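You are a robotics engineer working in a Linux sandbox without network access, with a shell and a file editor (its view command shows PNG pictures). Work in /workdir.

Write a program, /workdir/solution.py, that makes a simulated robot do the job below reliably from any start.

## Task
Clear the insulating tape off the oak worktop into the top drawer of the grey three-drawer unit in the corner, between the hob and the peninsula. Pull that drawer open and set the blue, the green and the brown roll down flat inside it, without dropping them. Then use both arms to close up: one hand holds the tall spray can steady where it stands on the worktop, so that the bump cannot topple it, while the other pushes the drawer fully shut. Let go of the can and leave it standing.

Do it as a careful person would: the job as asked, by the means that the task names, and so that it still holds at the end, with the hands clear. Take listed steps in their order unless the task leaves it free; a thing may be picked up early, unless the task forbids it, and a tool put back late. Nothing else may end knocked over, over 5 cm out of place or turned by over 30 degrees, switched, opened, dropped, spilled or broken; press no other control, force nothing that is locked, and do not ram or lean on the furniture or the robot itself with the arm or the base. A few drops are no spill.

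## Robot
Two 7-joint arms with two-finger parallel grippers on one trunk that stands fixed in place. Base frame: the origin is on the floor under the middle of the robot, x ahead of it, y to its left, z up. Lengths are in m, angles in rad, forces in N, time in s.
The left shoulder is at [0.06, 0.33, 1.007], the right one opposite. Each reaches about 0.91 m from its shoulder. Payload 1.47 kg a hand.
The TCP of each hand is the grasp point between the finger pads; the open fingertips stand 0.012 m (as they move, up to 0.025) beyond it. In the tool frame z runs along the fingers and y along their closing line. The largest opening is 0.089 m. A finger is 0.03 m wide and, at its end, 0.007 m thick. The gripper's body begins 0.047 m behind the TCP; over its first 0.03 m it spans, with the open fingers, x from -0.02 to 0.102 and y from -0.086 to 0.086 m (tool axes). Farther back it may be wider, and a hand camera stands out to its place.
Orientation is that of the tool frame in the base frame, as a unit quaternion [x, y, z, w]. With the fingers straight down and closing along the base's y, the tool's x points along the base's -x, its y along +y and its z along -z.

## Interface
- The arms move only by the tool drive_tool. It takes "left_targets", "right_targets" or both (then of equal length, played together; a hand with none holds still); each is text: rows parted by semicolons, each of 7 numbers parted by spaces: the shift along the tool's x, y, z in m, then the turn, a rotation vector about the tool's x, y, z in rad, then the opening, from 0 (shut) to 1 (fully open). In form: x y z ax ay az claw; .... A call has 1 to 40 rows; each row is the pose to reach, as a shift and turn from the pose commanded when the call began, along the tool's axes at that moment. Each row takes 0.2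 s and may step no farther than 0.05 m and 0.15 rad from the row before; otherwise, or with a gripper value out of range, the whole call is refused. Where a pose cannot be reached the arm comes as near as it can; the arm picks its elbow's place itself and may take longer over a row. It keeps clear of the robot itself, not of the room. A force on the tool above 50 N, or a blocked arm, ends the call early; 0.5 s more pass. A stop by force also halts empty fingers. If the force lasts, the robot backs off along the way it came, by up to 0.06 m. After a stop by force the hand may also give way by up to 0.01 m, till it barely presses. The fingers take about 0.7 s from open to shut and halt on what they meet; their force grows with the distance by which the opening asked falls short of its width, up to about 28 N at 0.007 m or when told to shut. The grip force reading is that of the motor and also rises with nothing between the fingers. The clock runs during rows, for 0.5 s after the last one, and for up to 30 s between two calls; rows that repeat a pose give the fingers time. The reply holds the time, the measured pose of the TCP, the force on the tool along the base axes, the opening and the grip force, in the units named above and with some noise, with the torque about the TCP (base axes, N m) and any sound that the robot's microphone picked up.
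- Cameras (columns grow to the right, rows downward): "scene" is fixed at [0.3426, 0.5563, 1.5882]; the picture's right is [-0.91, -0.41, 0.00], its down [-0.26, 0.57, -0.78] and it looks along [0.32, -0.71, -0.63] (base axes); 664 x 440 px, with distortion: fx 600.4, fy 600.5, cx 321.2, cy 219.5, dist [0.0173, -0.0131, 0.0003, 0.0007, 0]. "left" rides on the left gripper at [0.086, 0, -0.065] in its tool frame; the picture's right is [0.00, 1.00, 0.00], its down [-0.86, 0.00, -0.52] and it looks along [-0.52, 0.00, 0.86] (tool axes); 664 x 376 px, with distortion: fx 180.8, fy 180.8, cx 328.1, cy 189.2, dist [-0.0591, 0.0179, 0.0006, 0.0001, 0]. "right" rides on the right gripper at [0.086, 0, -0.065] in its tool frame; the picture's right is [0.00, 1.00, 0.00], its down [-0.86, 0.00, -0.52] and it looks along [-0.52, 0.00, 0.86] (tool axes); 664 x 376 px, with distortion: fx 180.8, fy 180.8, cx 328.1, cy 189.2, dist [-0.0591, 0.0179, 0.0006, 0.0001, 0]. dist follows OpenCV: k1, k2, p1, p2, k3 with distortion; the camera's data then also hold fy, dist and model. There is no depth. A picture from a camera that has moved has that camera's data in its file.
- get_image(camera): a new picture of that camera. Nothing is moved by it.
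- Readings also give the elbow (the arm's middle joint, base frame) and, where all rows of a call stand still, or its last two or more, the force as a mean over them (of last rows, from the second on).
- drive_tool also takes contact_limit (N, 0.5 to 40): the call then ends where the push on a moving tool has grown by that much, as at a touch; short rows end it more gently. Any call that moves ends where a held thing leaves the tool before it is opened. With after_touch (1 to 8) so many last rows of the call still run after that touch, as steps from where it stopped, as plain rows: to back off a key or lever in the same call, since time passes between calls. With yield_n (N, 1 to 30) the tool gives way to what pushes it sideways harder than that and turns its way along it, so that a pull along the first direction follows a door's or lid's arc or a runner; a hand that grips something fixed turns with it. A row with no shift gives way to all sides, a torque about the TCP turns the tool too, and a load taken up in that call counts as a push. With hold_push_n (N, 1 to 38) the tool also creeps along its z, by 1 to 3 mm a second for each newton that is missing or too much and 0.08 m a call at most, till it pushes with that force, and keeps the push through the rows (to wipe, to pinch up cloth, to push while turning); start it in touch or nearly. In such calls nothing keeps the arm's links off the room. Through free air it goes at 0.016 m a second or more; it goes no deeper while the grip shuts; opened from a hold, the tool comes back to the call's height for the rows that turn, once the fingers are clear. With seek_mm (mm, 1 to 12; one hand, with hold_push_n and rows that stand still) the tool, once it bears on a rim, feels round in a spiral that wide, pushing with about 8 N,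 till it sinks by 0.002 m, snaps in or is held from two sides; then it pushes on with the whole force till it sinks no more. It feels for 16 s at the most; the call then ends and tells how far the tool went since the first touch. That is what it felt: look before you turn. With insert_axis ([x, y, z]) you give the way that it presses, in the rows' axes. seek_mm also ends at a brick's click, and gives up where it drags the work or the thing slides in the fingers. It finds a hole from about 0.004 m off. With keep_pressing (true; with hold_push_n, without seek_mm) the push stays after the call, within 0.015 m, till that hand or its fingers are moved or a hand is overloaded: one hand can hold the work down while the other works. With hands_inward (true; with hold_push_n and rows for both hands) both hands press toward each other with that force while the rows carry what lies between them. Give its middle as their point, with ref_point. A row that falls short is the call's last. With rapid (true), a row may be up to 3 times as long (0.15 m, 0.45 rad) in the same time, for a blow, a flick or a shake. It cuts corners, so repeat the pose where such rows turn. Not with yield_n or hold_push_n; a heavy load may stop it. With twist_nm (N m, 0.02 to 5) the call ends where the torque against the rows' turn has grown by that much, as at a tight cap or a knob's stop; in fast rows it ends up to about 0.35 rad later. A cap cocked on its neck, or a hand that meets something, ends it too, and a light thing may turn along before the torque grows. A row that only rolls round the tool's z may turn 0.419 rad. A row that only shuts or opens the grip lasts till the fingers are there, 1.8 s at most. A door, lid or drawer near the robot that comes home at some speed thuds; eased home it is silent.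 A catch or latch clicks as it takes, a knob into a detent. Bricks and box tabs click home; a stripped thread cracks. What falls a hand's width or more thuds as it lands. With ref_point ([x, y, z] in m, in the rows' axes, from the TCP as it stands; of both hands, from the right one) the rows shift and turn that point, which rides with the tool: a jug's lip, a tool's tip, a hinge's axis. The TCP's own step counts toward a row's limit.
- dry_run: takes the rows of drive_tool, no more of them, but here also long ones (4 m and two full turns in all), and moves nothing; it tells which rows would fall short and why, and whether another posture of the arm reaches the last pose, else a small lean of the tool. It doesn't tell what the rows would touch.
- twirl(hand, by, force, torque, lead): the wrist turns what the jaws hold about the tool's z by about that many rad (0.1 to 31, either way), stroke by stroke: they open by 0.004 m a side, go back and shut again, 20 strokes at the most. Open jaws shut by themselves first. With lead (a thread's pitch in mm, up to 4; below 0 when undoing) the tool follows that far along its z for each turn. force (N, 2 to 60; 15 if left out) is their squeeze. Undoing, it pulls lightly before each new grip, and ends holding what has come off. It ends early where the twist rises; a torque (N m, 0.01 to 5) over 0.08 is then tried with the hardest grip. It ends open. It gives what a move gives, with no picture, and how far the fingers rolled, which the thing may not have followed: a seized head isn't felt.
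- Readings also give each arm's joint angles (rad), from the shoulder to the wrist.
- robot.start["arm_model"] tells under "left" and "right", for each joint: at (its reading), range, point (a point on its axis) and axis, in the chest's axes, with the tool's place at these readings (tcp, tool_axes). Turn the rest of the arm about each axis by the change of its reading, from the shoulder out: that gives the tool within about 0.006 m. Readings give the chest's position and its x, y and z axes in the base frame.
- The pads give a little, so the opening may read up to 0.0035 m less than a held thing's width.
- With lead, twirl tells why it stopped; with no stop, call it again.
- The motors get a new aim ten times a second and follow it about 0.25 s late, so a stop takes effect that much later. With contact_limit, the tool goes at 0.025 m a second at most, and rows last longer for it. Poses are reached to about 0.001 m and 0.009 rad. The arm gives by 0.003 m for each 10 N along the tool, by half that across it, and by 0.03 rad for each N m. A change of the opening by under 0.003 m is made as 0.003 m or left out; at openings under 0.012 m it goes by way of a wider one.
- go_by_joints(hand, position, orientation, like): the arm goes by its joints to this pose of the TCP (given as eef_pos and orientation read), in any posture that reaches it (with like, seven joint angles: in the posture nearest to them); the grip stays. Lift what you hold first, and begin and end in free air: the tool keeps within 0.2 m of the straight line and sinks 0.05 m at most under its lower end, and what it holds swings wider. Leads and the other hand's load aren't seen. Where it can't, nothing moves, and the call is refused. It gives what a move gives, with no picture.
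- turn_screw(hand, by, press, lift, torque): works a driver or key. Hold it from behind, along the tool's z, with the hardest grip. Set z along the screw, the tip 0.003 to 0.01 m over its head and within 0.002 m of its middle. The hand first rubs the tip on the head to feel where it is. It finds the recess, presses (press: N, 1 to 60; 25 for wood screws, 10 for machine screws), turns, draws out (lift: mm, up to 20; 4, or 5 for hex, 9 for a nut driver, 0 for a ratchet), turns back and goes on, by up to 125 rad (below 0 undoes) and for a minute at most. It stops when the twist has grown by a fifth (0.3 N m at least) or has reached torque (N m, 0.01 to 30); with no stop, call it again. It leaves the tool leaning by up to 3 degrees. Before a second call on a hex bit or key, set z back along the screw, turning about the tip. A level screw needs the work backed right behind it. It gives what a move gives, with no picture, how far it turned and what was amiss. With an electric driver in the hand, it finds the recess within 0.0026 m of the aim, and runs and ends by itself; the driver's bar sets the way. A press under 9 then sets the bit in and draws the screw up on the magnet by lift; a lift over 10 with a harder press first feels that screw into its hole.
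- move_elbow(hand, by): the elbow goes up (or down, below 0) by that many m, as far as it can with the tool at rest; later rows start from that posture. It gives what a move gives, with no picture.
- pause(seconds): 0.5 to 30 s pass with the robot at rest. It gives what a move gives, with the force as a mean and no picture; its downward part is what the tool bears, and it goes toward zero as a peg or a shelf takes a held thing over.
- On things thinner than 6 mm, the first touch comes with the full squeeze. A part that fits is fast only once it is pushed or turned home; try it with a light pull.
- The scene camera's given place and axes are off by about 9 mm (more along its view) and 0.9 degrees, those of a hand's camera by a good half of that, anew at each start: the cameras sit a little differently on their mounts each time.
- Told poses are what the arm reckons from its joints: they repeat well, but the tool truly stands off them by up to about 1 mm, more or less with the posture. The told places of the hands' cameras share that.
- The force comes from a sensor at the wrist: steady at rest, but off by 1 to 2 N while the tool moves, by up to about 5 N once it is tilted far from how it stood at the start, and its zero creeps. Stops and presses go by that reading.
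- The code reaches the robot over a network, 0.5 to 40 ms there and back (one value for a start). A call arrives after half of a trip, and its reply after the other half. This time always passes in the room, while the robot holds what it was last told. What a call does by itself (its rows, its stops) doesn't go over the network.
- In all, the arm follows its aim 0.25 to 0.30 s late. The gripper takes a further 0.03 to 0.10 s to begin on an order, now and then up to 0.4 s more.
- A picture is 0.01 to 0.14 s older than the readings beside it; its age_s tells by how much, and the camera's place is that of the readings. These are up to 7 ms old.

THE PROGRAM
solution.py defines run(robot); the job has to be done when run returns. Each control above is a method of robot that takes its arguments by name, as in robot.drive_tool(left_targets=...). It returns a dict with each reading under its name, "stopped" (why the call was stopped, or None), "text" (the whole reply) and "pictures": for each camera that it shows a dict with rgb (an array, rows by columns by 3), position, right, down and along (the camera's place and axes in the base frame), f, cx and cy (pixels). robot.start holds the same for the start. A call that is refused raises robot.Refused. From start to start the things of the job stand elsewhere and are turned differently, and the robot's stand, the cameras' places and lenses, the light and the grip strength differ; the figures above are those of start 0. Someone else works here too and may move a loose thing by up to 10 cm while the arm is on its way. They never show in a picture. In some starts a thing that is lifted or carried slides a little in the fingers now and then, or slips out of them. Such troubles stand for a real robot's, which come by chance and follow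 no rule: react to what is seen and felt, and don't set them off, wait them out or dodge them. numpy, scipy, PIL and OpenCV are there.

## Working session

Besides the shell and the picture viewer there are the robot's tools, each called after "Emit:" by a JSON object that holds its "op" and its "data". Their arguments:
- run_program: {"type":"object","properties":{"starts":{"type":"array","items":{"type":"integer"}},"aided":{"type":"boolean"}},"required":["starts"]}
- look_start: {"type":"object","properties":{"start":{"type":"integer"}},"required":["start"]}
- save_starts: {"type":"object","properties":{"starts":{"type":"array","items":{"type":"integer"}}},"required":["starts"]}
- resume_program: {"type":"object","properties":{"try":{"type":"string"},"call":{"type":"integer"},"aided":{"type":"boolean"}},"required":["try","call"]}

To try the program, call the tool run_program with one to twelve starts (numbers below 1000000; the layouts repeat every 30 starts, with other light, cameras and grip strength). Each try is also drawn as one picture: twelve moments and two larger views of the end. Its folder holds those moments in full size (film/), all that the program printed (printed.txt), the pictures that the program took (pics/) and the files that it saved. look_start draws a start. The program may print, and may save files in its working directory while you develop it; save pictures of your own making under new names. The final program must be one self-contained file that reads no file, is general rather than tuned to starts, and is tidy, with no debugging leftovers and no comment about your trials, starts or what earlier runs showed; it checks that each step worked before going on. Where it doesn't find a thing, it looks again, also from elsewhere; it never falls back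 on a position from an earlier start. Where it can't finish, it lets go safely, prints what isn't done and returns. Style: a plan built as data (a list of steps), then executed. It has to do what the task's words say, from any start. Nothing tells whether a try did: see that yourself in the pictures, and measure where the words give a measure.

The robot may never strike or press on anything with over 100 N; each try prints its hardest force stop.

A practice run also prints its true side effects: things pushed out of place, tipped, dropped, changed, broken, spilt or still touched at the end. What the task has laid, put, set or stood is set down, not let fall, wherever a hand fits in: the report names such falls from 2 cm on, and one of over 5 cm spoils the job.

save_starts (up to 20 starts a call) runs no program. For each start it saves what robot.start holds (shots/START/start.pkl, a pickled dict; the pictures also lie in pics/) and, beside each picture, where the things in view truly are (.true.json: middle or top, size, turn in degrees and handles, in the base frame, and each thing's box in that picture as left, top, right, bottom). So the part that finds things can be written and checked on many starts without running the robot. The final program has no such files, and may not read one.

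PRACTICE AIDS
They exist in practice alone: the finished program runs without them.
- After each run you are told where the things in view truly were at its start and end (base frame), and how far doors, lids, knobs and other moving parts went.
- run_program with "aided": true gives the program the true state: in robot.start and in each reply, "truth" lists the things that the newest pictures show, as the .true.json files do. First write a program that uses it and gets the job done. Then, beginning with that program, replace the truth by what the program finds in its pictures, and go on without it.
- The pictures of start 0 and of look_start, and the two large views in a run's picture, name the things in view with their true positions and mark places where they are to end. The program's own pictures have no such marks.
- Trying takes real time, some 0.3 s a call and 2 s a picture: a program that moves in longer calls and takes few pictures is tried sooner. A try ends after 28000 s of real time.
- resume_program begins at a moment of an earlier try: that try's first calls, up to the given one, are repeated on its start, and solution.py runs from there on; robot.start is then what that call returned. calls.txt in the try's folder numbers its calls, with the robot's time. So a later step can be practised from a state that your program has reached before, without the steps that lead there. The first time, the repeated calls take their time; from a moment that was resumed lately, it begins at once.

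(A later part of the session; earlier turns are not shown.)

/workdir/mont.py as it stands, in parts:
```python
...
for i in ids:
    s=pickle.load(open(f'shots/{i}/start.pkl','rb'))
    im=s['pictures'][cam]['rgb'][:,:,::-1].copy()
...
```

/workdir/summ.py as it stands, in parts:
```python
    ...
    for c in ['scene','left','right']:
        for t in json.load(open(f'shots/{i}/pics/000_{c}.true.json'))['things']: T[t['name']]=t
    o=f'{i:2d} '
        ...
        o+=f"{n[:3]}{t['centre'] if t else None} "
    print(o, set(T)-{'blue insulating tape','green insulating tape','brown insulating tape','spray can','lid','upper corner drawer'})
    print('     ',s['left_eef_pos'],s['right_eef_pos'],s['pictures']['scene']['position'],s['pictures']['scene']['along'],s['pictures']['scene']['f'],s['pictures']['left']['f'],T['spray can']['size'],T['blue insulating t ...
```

View /workdir/v/a.png

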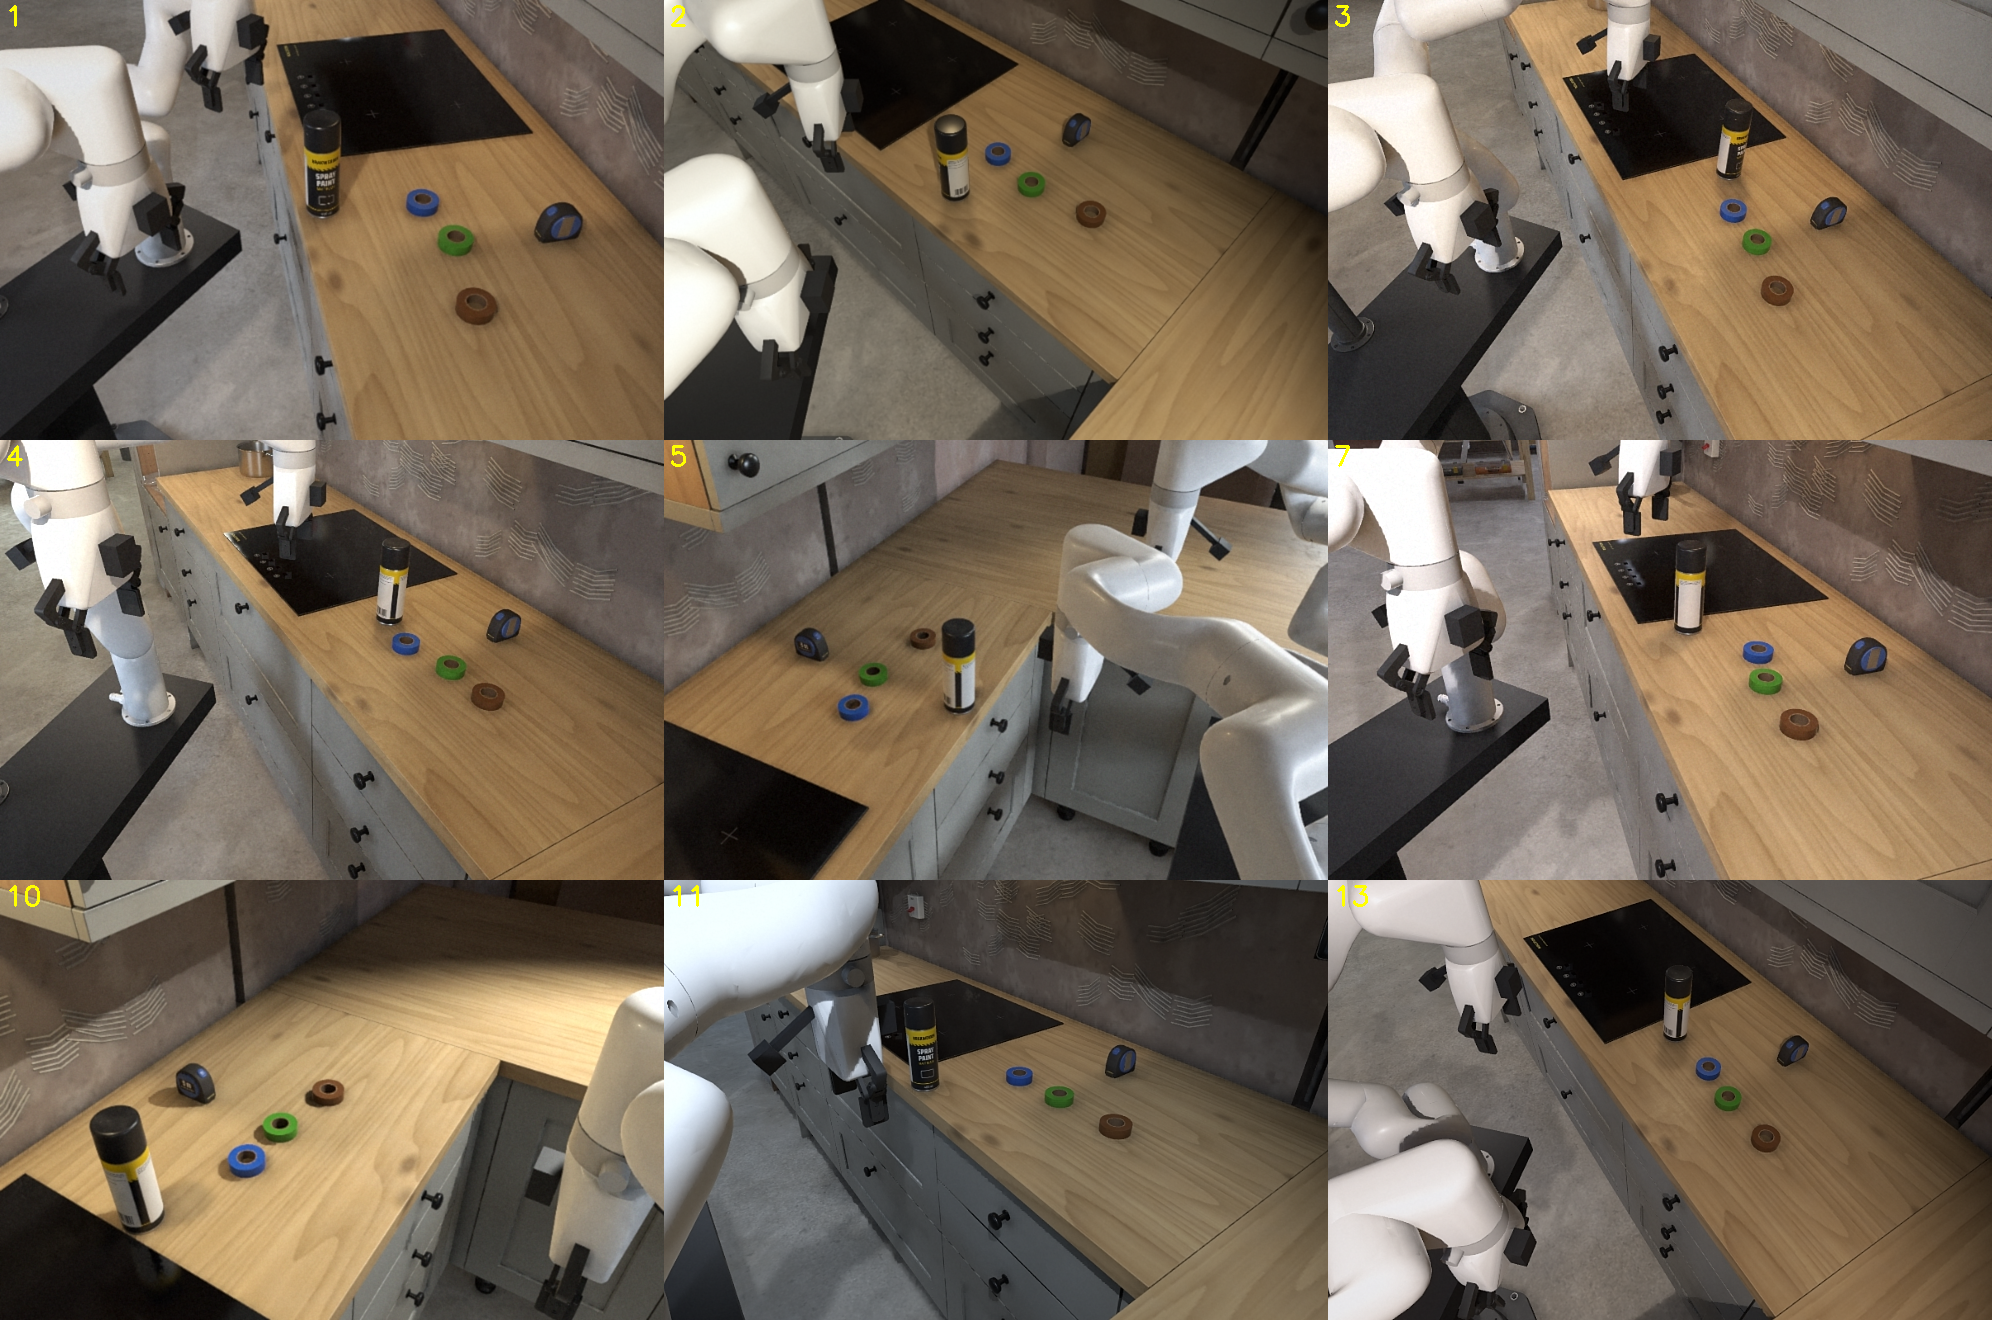

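View /workdir/v/b.png

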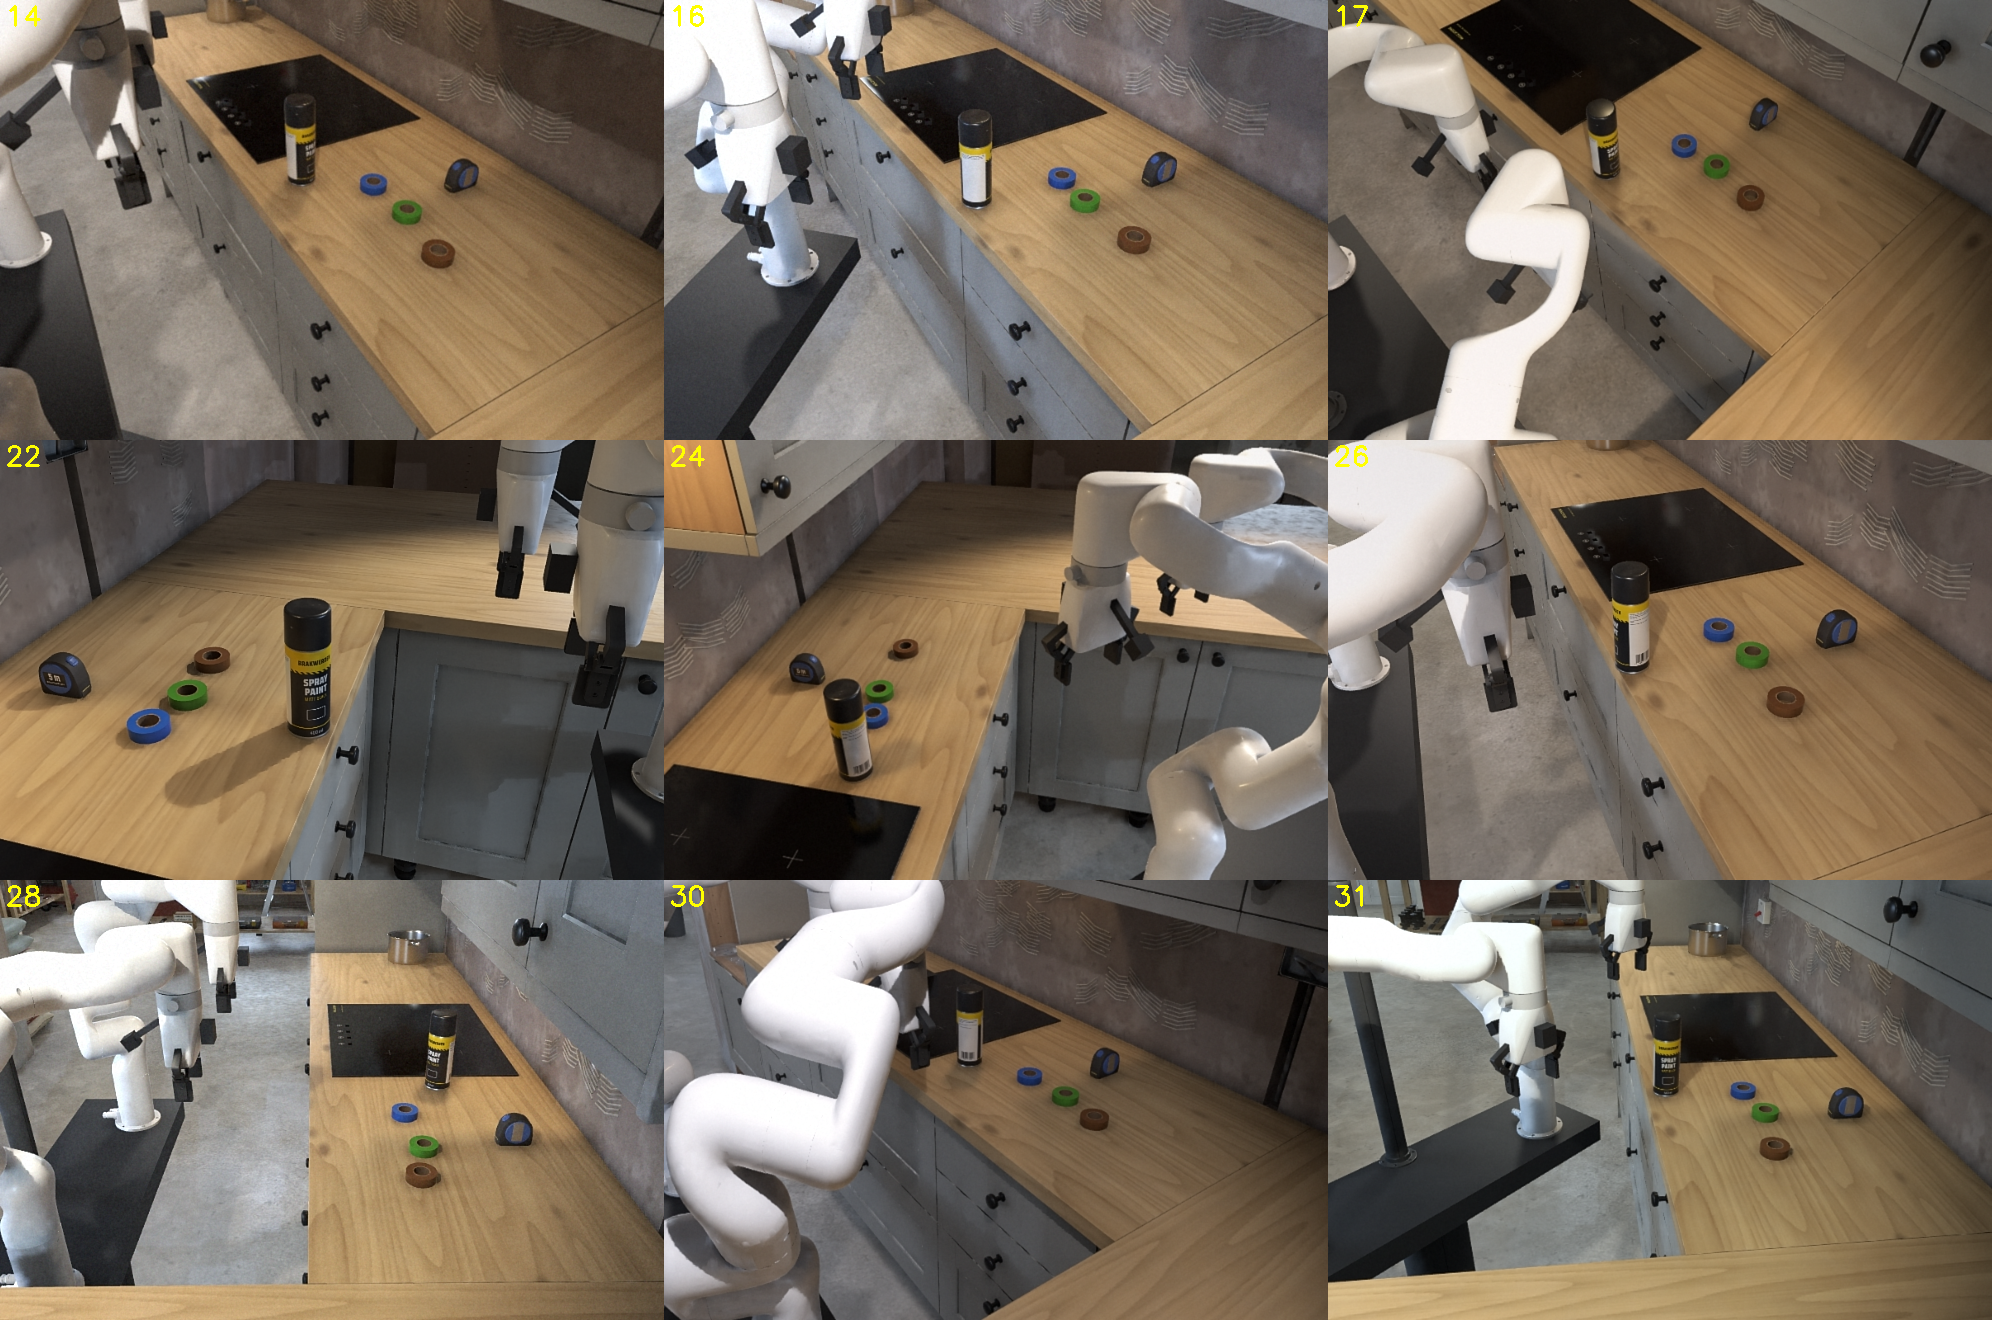

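View /workdir/v/c.png

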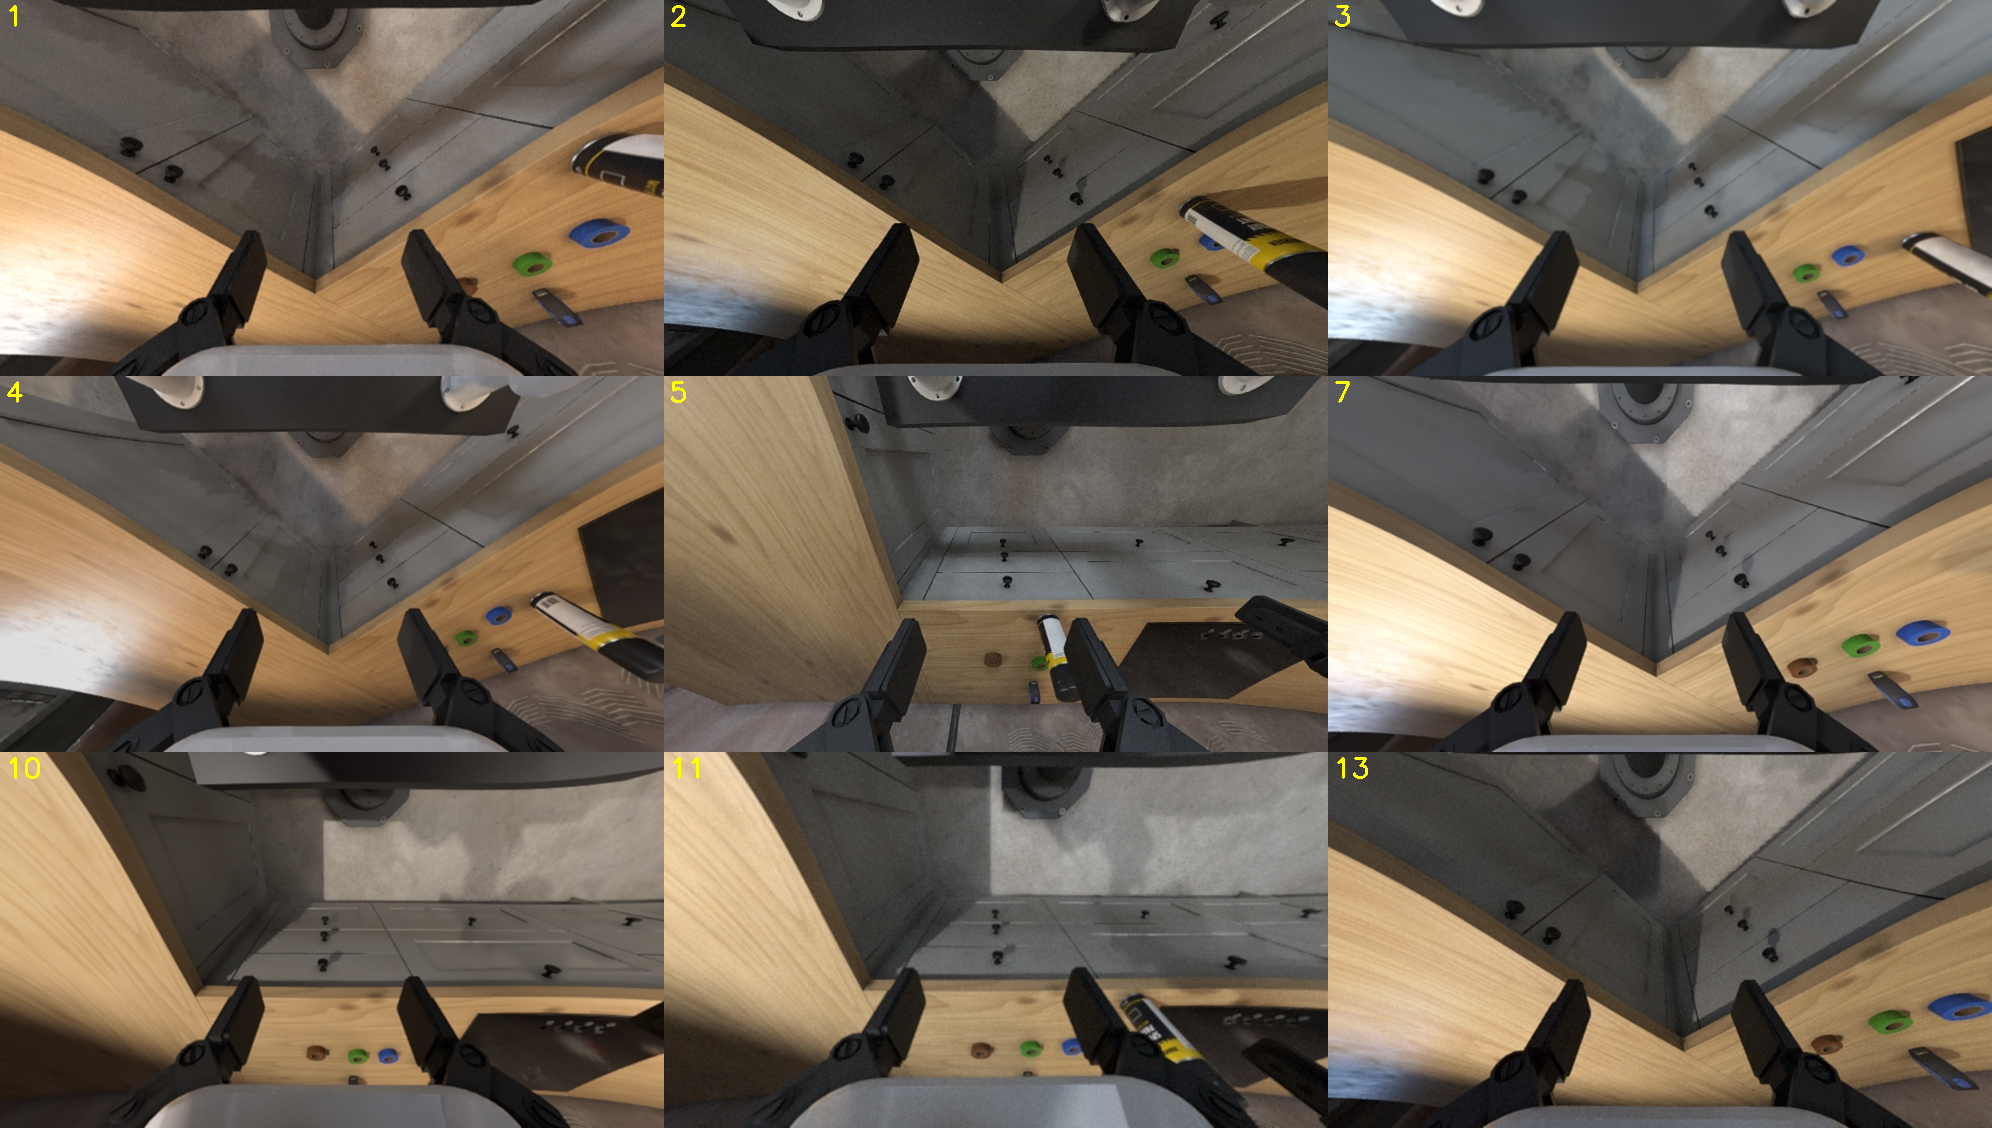

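View /workdir/v/d.png

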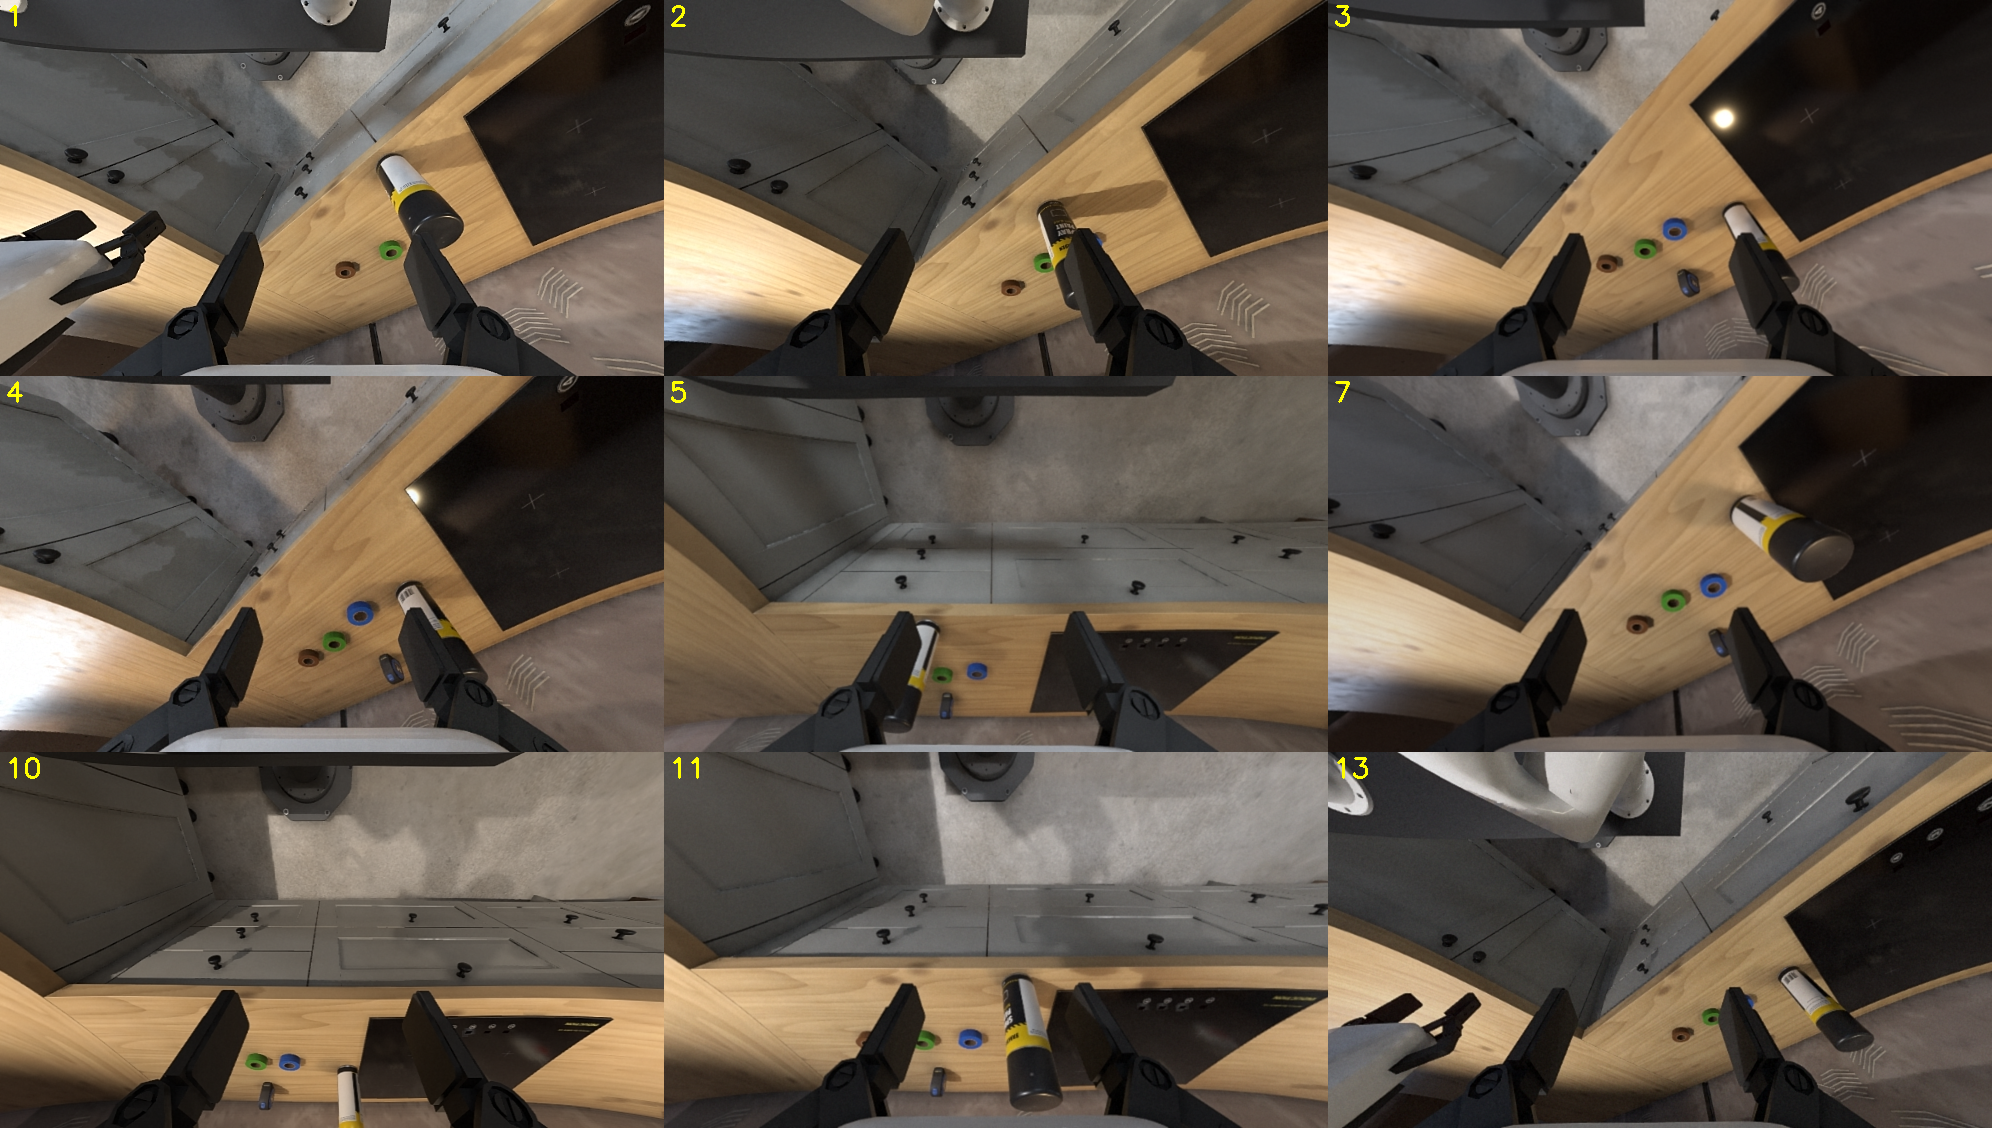

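```bash
cd /workdir; cat > util.py <<'E'
import pickle,json,numpy as np,cv2
from scipy.spatial.transform import Rotation as Rot
def load(i):
    s=pickle.load(open(f'shots/{i}/start.pkl','rb'))
    T={}
    for c in ['scene','left','right']:
        for t in json.load(open(f'shots/{i}/pics/000_{c}.true.json'))['things']: T[t['name']]=t
    return s,T
def loadpic(p):
    d=json.load(open(p.replace('.png','.json')))
    d={k:(np.array(v) if isinstance(v,list) else v) for k,v in d.items()}
    d['rgb']=cv2.imread(p)[:,:,::-1].copy()
    return d
def proj(c,P):
    P=np.asarray(P,float); d=P-c['position']
    x=d@c['right'];y=d@c['down'];z=d@c['along']
    z=np.where(z>1e-3,z,np.nan)
    x=x/z;y=y/z;k1,k2,p1,p2,k3=c['dist'];r=x*x+y*y
    g=1+k1*r+k2*r*r+k3*r**3
    return np.stack([c['f']*(x*g+2*p1*x*y+p2*(r+2*x*x))+c['cx'],c['fy']*(y*g+p1*(r+2*y*y)+2*p2*x*y)+c['cy']],-1)
def warp(c,O,A,B,ra,rb,res):
    a=np.arange(ra[0],ra[1],res);b=np.arange(rb[0],rb[1],res)
    P=np.array(O)+a[None,:,None]*np.array(A)+b[:,None,None]*np.array(B)
    uv=np.nan_to_num(proj(c,P),nan=-1).astype(np.float32)
    return cv2.remap(c['rgb'][:,:,::-1],uv[...,0],uv[...,1],cv2.INTER_CUBIC)
def grid(im,ra,rb,res,step):
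    im=im.copy()
    for a in np.arange(np.ceil(ra[0]/step),ra[1]/step)*step:
        x=int(round((a-ra[0])/res)); im[::3,min(x,im.shape[1]-1)]=(0,255,0); cv2.putText(im,f'{a*100:.0f}',(x+1,10),0,0.35,(0,0,255),1)
    for b in np.arange(np.ceil(rb[0]/step),rb[1]/step)*step:
        y=int(round((b-rb[0])/res)); im[min(y,im.shape[0]-1),::3]=(0,255,0); cv2.putText(im,f'{b*100:.0f}',(0,y-1),0,0.35,(0,0,255),1)
    return im
def frame(T):
    d=T['upper corner drawer']; n=-np.array(d['axis'],float); n/=np.linalg.norm(n)
    return np.array(d['handles'][0])*[1,1,0],n,np.array([-n[1],n[0],0])
E
cat > m1.py <<'E'
from util import *
ims=[]
for i,h in [(28,'right'),(28,'left'),(22,'left'),(26,'right')]:
    s,T=load(i);c=s['pictures']['scene'];p=np.array(s[h+'_eef_pos']);R=Rot.from_quat(s[h+'_orientation']).as_matrix()
    ra,rb=(-.12,.13),(-.33,.05)
    ims.append(grid(warp(c,p,R[:,0],R[:,2],ra,rb,.0006),ra,rb,.0006,.02))
cv2.imwrite('v/a.png',np.hstack(ims))
ims=[]
for i,cam in [(28,'scene'),(0,'right'),(1,'right')]:
    s,T=load(i);O,n,t=frame(T);ra,rb=(-.8,1.0),(-.8,.8)
    ims.append(grid(warp(s['pictures'][cam],O+[0,0,.91],n,-t,(-.7,.8),(-1.0,.8),.0025),(-.7,.8),(-1.0,.8),.0025,.1))
cv2.imwrite('v/b.png',np.hstack(ims))
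for i in range(30):
    s,T=load(i);O,n,t=frame(T);f=lambda p:np.round([(np.array(p)-O)@n,(np.array(p)-O)@t],3)
    print(i,'base',f([0,0,0]),*[f(T[k]['centre']) for k in ['blue insulating tape','green insulating tape','brown insulating tape','spray can']])
E
python3 m1.py
```

```text
0 base [-0.546  0.16 ] [0.253 0.19 ] [0.258 0.068] [ 0.241 -0.041] [0.188 0.352]
1 base [-0.547  0.21 ] [0.245 0.226] [0.269 0.113] [ 0.245 -0.038] [0.059 0.261]
2 base [-0.596  0.161] [0.256 0.202] [0.238 0.081] [ 0.263 -0.068] [0.107 0.194]
3 base [-0.546  0.26 ] [0.269 0.206] [0.265 0.1  ] [ 0.231 -0.03 ] [0.337 0.346]
4 base [-0.596  0.26 ] [0.229 0.191] [0.262 0.075] [ 0.266 -0.033] [0.264 0.31 ]
5 base [-0.596  0.16 ] [0.24  0.226] [0.265 0.117] [ 0.237 -0.05 ] [0.056 0.111]
6 base [-0.547  0.21 ] [0.264 0.221] [0.253 0.124] [ 0.251 -0.025] [0.337 0.313]
7 base [-0.596  0.21 ] [0.274 0.215] [0.24  0.113] [ 0.235 -0.02 ] [0.175 0.37 ]
8 base [-0.596  0.161] [0.241 0.23 ] [0.24  0.134] [ 0.234 -0.059] [0.332 0.22 ]
9 base [-0.646  0.26 ] [0.232 0.218] [0.252 0.105] [ 0.242 -0.055] [0.135 0.354]
10 base [-0.596  0.21 ] [0.272 0.21 ] [0.273 0.111] [ 0.253 -0.021] [0.337 0.384]
11 base [-0.596  0.26 ] [0.24  0.225] [0.247 0.099] [ 0.254 -0.05 ] [0.052 0.334]
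12 base [-0.596  0.26 ] [0.239 0.209] [0.269 0.107] [ 0.248 -0.021] [0.329 0.286]
13 base [-0.646  0.16 ] [0.245 0.2  ] [0.229 0.099] [ 0.231 -0.034] [0.25  0.355]
14 base [-0.546  0.26 ] [0.26  0.202] [0.263 0.082] [ 0.236 -0.05 ] [0.135 0.314]
15 base [-0.646  0.21 ] [0.272 0.211] [0.274 0.105] [ 0.247 -0.043] [0.242 0.335]
16 base [-0.596  0.26 ] [0.261 0.217] [0.25  0.122] [ 0.249 -0.025] [0.063 0.252]
17 base [-0.596  0.26 ] [0.264 0.18 ] [0.273 0.08 ] [ 0.261 -0.038] [0.08  0.255]
18 base [-0.546  0.26 ] [0.227 0.224] [0.238 0.11 ] [ 0.24 -0.04] [0.075 0.227]
19 base [-0.546  0.26 ] [0.272 0.216] [0.255 0.111] [ 0.268 -0.04 ] [0.163 0.35 ]
20 base [-0.596  0.16 ] [0.252 0.218] [0.235 0.062] [ 0.241 -0.054] [0.06  0.388]
21 base [-0.546  0.26 ] [0.267 0.215] [0.238 0.117] [ 0.263 -0.068] [0.233 0.362]
22 base [-0.596  0.21 ] [0.272 0.183] [0.254 0.093] [ 0.262 -0.019] [0.049 0.109]
23 base [-0.546  0.16 ] [0.254 0.197] [0.237 0.106] [ 0.229 -0.048] [0.241 0.298]
24 base [-0.646  0.26 ] [0.242 0.211] [0.26  0.128] [ 0.26  -0.047] [0.219 0.359]
25 base [-0.546  0.26 ] [0.274 0.202] [0.255 0.103] [ 0.271 -0.056] [0.144 0.368]
26 base [-0.546  0.26 ] [0.237 0.219] [0.257 0.118] [ 0.242 -0.023] [0.04  0.184]
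27 base [-0.596  0.21 ] [0.241 0.21 ] [0.249 0.1  ] [ 0.244 -0.021] [0.169 0.37 ]
28 base [-0.546  0.16 ] [0.234 0.21 ] [0.254 0.061] [ 0.232 -0.043] [0.341 0.372]
29 base [-0.596  0.21 ] [0.255 0.215] [0.261 0.114] [ 0.231 -0.05 ] [0.314 0.322]
```

View /workdir/v/a.png

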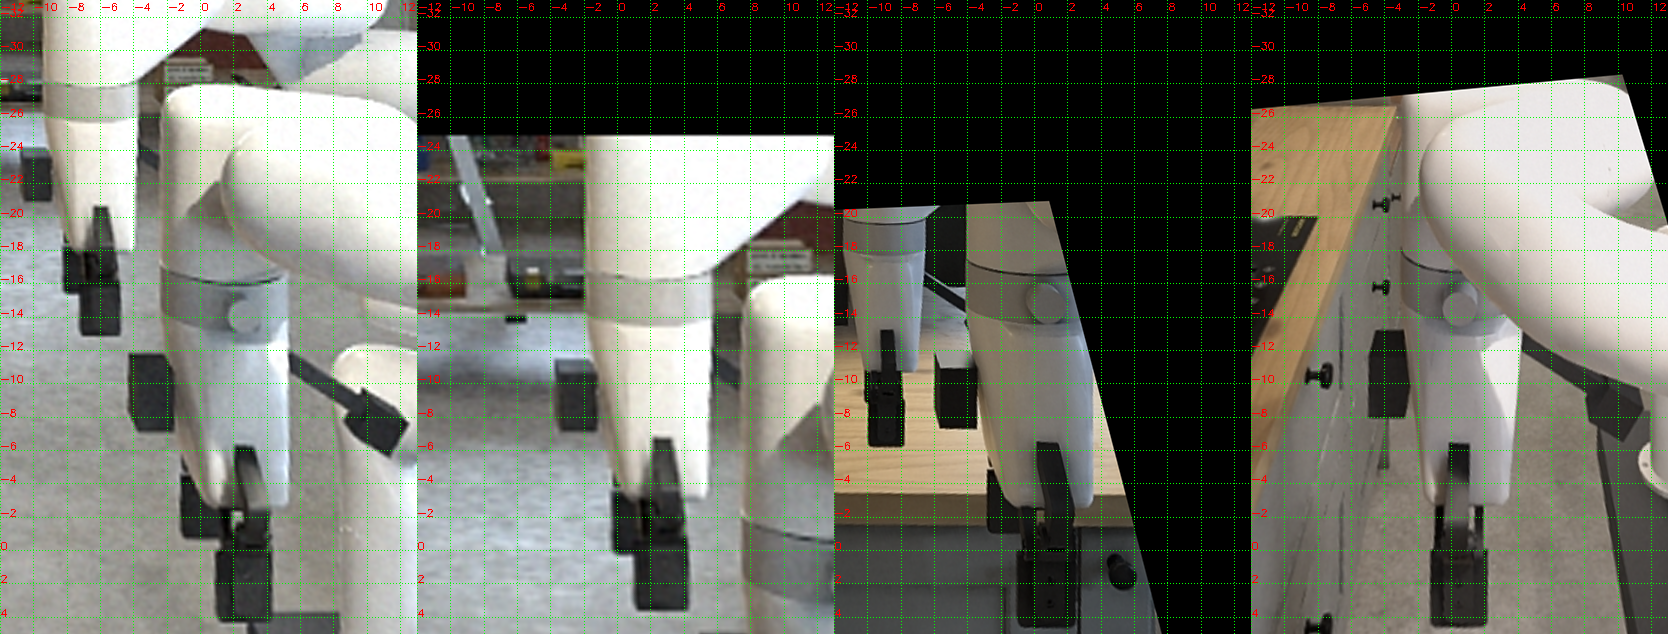

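View /workdir/v/b.png

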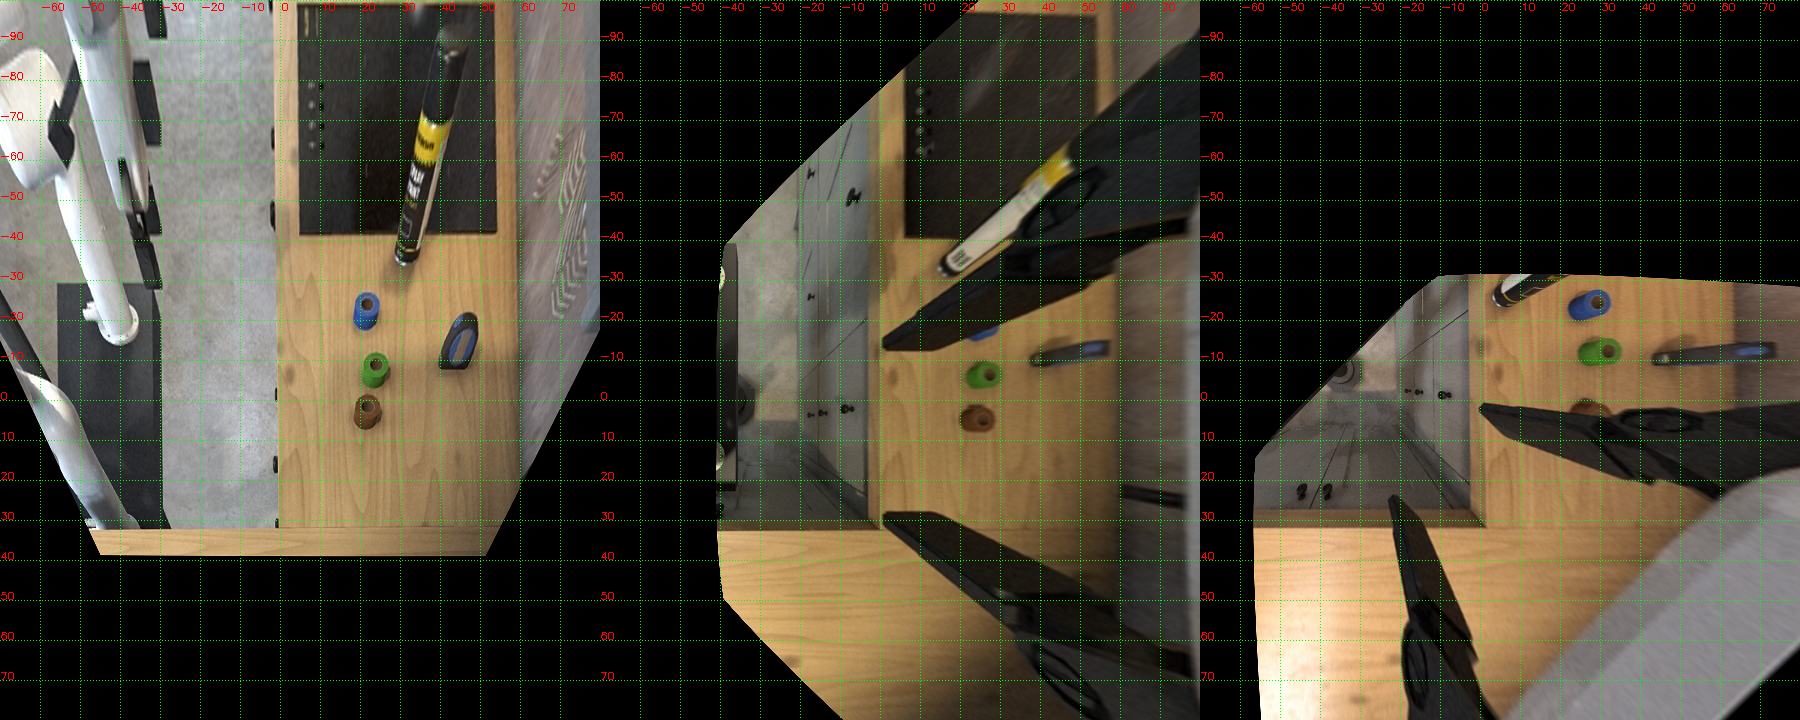

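```bash
cd /workdir; cat > base.py <<'E'
import numpy as np, pickle, cv2
from scipy.spatial.transform import Rotation as Rot, Slerp
LOG=[]
def orient(az,tilt,roll=0.0):
    """roll 0: camera on top / outward"""
    d=np.array([np.cos(az),np.sin(az),0]);u=np.array([0,0,1.])
    z=np.sin(tilt)*d-np.cos(tilt)*u; x=np.cos(tilt)*d+np.sin(tilt)*u
    return np.stack([x,np.cross(z,x),z],1)@Rot.from_rotvec([0,0,roll]).as_matrix()
class B:
    def __init__(s,robot):
        s.r=robot; s.st=dict(robot.start); s.claw={h:min(1,s.st[h+'_opening']/0.0889) for h in('left','right')}
    def pose(s,h): return np.array(s.st[h+'_eef_pos']),Rot.from_quat(s.st[h+'_orientation']).as_matrix()
    def upd(s,r,tag,h):
        s.st.update(r)
        LOG.append({k:v for k,v in r.items() if k!='pictures'}|{'tag':tag})
        pickle.dump(LOG,open('log.pkl','wb'))
        print(tag,h,'t',r.get('time'),r['stopped'],'p',r.get(h+'_eef_pos'),'F',r.get(h+'_contact_force'),'o',r.get(h+'_opening'),r.get(h+'_grip_force'),'q',r.get(h+'_joint angles'),list(r.get('pictures',{})))
        return r
    def rows(s,h,p,R,claw,step=.04,ang=.13,n=None):
        p0,R0=s.pose(h);R=R0 if R is None else R
        dp=R0.T@(np.array(p)-p0);rv=Rot.from_matrix(R0.T@R).as_rotvec()
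        n=n or max(1,int(np.ceil(max(np.linalg.norm(dp)/step,np.linalg.norm(rv)/ang))))
        return ';'.join(' '.join(f'{v:.5f}' for v in [*(dp*k/n),*(rv*k/n),claw]) for k in range(1,n+1))
    def move(s,h,p,R=None,claw=None,tag='move',step=.04,n=None,**kw):
        if claw is not None: s.claw[h]=claw
        return s.upd(s.r.drive_tool(**{h+'_targets':s.rows(h,p,R,s.claw[h],step,n=n)},**kw),tag,h)
    def grip(s,h,claw,n=1,**kw):
        s.claw[h]=claw
        return s.upd(s.r.drive_tool(**{h+'_targets':';'.join([f'0 0 0 0 0 0 {claw}']*n)},**kw),'grip',h)
    def pic(s,c):
        r=s.r.get_image(camera=c); return r['pictures'][c]
E
cat base.py > solution.py; cat >> solution.py <<'E'
def run(robot):
    b=B(robot);D=np.radians
    K=np.array([0.546,-0.16,0.779]);h='right'
    R=orient(0,D(55),np.pi)
    r=b.move(h,[0.40,-0.16,1.0],orient(0,D(25),np.pi));print(r['text']);print(r.keys())
    print(robot.dry_run(right_targets=b.rows(h,K-[.08,0,0],R,1))) 
    b.move(h,K-[.08,0,0],R)
    r=robot.get_image(camera='right');print(r['text'],r.keys())
    b.pic('scene')
    b.move(h,K-[.03,0,0],R,step=.02);b.pic('right')
    b.move(h,K-[.004,0,0],R,step=.02,contact_limit=8);b.pic('right');b.pic('scene');b.pic('left')
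    r=b.grip(h,0,n=6,yield_n=3);print(r['text'])
    for k in range(4):
        r=b.move(h,b.pose(h)[0]-[.03,0,0],None,step=.01,yield_n=8);print(r['text'])
    b.pic('right');b.pic('scene');b.pic('left')
    b.grip(h,.7)
    b.move(h,b.pose(h)[0]-[.03,0,-.03]);b.move(h,[.39,-.16,.98],orient(0,D(10),np.pi),claw=0)
    b.pic('right');b.pic('scene')
    b.move(h,[.50,-.16,.95],orient(0,D(0),np.pi));b.pic('right')
E
```

```text
(no output)
```

Emit:
{"op": "run_program", "data": {"starts": [0], "aided": true}}

```text
start 0: the program ran to its end; ended at 20 s after 26 calls; force stops 0; side effects: none; picture: runs/003_start0/film.png
truly, at the start (base frame, m): upper corner drawer middle [0.761, -0.16, 0.756], slid to 0.0 (shut 0.0, open 0.42); blue insulating tape middle [0.799, 0.03, 0.919], turned -33.0 degrees; green insulating tape middle [0.804, -0.092, 0.919], turned -170.0 degrees; brown insulating tape middle [0.787, -0.201, 0.919], turned -166.0 degrees; spray can middle [0.734, 0.192, 0.999], turned -166.0 degrees; lid middle [0.734, 0.192, 1.083], turned -166.0 degrees
truly, at the end (base frame, m): upper corner drawer middle [0.644, -0.16, 0.756], slid to 0.1171 (shut 0.0, open 0.42); blue insulating tape middle [0.799, 0.03, 0.919], turned -33.0 degrees; green insulating tape middle [0.804, -0.092, 0.919], turned -170.0 degrees; brown insulating tape middle [0.787, -0.201, 0.919], turned -166.0 degrees; spray can middle [0.734, 0.192, 0.999], turned -166.0 degrees; roll of oak edging middle [0.566, -0.166, 0.739], turned -88.0 degrees; roll of masking tape middle [0.563, -0.004, 0.741], turned -87.0 degrees; roll of masking tape middle [0.715, -0.006, 0.741], turned 84.0 degrees; lid middle [0.734, 0.192, 1.083], turned -166.0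 degrees
truly, parts that move: upper corner drawer slides from 0 (shut) to 420 (open) mm: 0 at the start, 0 to 117.1 on the way, 117.1 at the end; medium corner drawer slides from 0 (shut) to 420 (open) mm: 0 at the start, 0 to 0 on the way, 0 at the end
1.0, 0.0], [0.0001, 0.0, 1.0]]
move right t 12.8 None p [0.4537, -0.1601, 0.7788] F [1.8, -1.9, 0.2] o 0.0336 28.0 q [0.913, 0.195, -0.325, 2.656, -2.41, 0.686, -0.183] []
time: 12.8
left_eef_pos: [0.3749, 0.1129, 1.2151]
left_orientation: [0.001, 1.0, 0.0, 0.0]
left_contact_force: [0.1, -0.1, 0.0]
left_wrist_torque: [0.02, 0.04, 0.0]
left_opening: 0.0889
left_grip_force: 0.0
left_joint angles: [0.852, -0.208, -0.202, 1.531, -0.042, 1.813, -2.498]
left_elbow: [0.0609, 0.3441, 1.3041]
right_eef_pos: [0.4537, -0.1601, 0.7788]
right_orientation: [0.002, 0.887, 0.0, 0.463]
right_contact_force: [1.8, -1.9, 0.2]
right_wrist_torque: [-0.21, -0.02, -0.1]
right_opening: 0.0336
right_grip_force: 28.0
right_joint angles: [0.913, 0.195, -0.325, 2.656, -2.41, 0.686, -0.183]
right_elbow: [0.138, -0.2571, 1.2849]
right joints allow a turn about the tool's z of: [3.316, -2.967]
chest position: [0.0001, 0.0001, 1.0071]
chest axes: [[1.0, 0.0, -0.0001], [0.0, 1.0, 0.0], [0.0001, 0.0, 1.0]]
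move right t 14.1 None p [0.4246, -0.1601, 0.7791] F [3.7, -1.4, 0.5] o 0.0336 28.2 q [0.946, 0.138, -0.295, 2.74, -2.353, 0.733, -0.194] []
time: 14.1
left_eef_pos: [0.3749, 0.1129, 1.2151]
left_orientation: [0.001, 1.0, 0.0, 0.0]
left_contact_force: [-0.2, -0.1, 0.1]
left_wrist_torque: [0.02, -0.01, 0.0]
left_opening: 0.0889
left_grip_force: 0.0
left_joint angles: [0.852, -0.208, -0.202, 1.531, -0.042, 1.813, -2.498]
left_elbow: [0.0609, 0.3449, 1.304]
right_eef_pos: [0.4246, -0.1601, 0.7791]
right_orientation: [0.001, 0.886, 0.001, 0.463]
right_contact_force: [3.7, -1.4, 0.5]
right_wrist_torque: [0.3, -0.01, 0.2]
right_opening: 0.0336
right_grip_force: 28.2
right_joint angles: [0.946, 0.138, -0.295, 2.74, -2.353, 0.733, -0.194]
right_elbow: [0.1251, -0.266, 1.2899]
right joints allow a turn about the tool's z of: [3.142, -2.793]
chest position: [0.0001, 0.0001, 1.0071]
chest axes: [[1.0, 0.0, -0.0001], [0.0, 1.0, 0.0], [0.0001, 0.0, 1.0]]
grip right t 15.8 None p [0.4245, -0.1601, 0.7791] F [0.1, -0.1, 0.3] o 0.0619 0.1 q [0.944, 0.136, -0.295, 2.74, -2.354, 0.73, -0.195] []
move right t 16.7 None p [0.3918, -0.1598, 0.8082] F [0.1, 0.1, 0.3] o 0.0619 0.0 q [0.969, -0.073, -0.271, 2.861, -2.208, 0.731, -0.356] []
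move right t 18.8 None p [0.3896, -0.1595, 0.981] F [0.1, 0.2, -0.1] o 0.0 21.1 q [1.134, -0.541, -0.534, 2.468, -0.433, 1.047, -2.299] []
move right t 20.0 None p [0.5016, -0.1611, 0.9502] F [0.2, 0.0, -0.3] o 0.0 21.1 q [1.229, 0.038, -0.873, 2.063, 0.037, 1.051, -2.798] []
```

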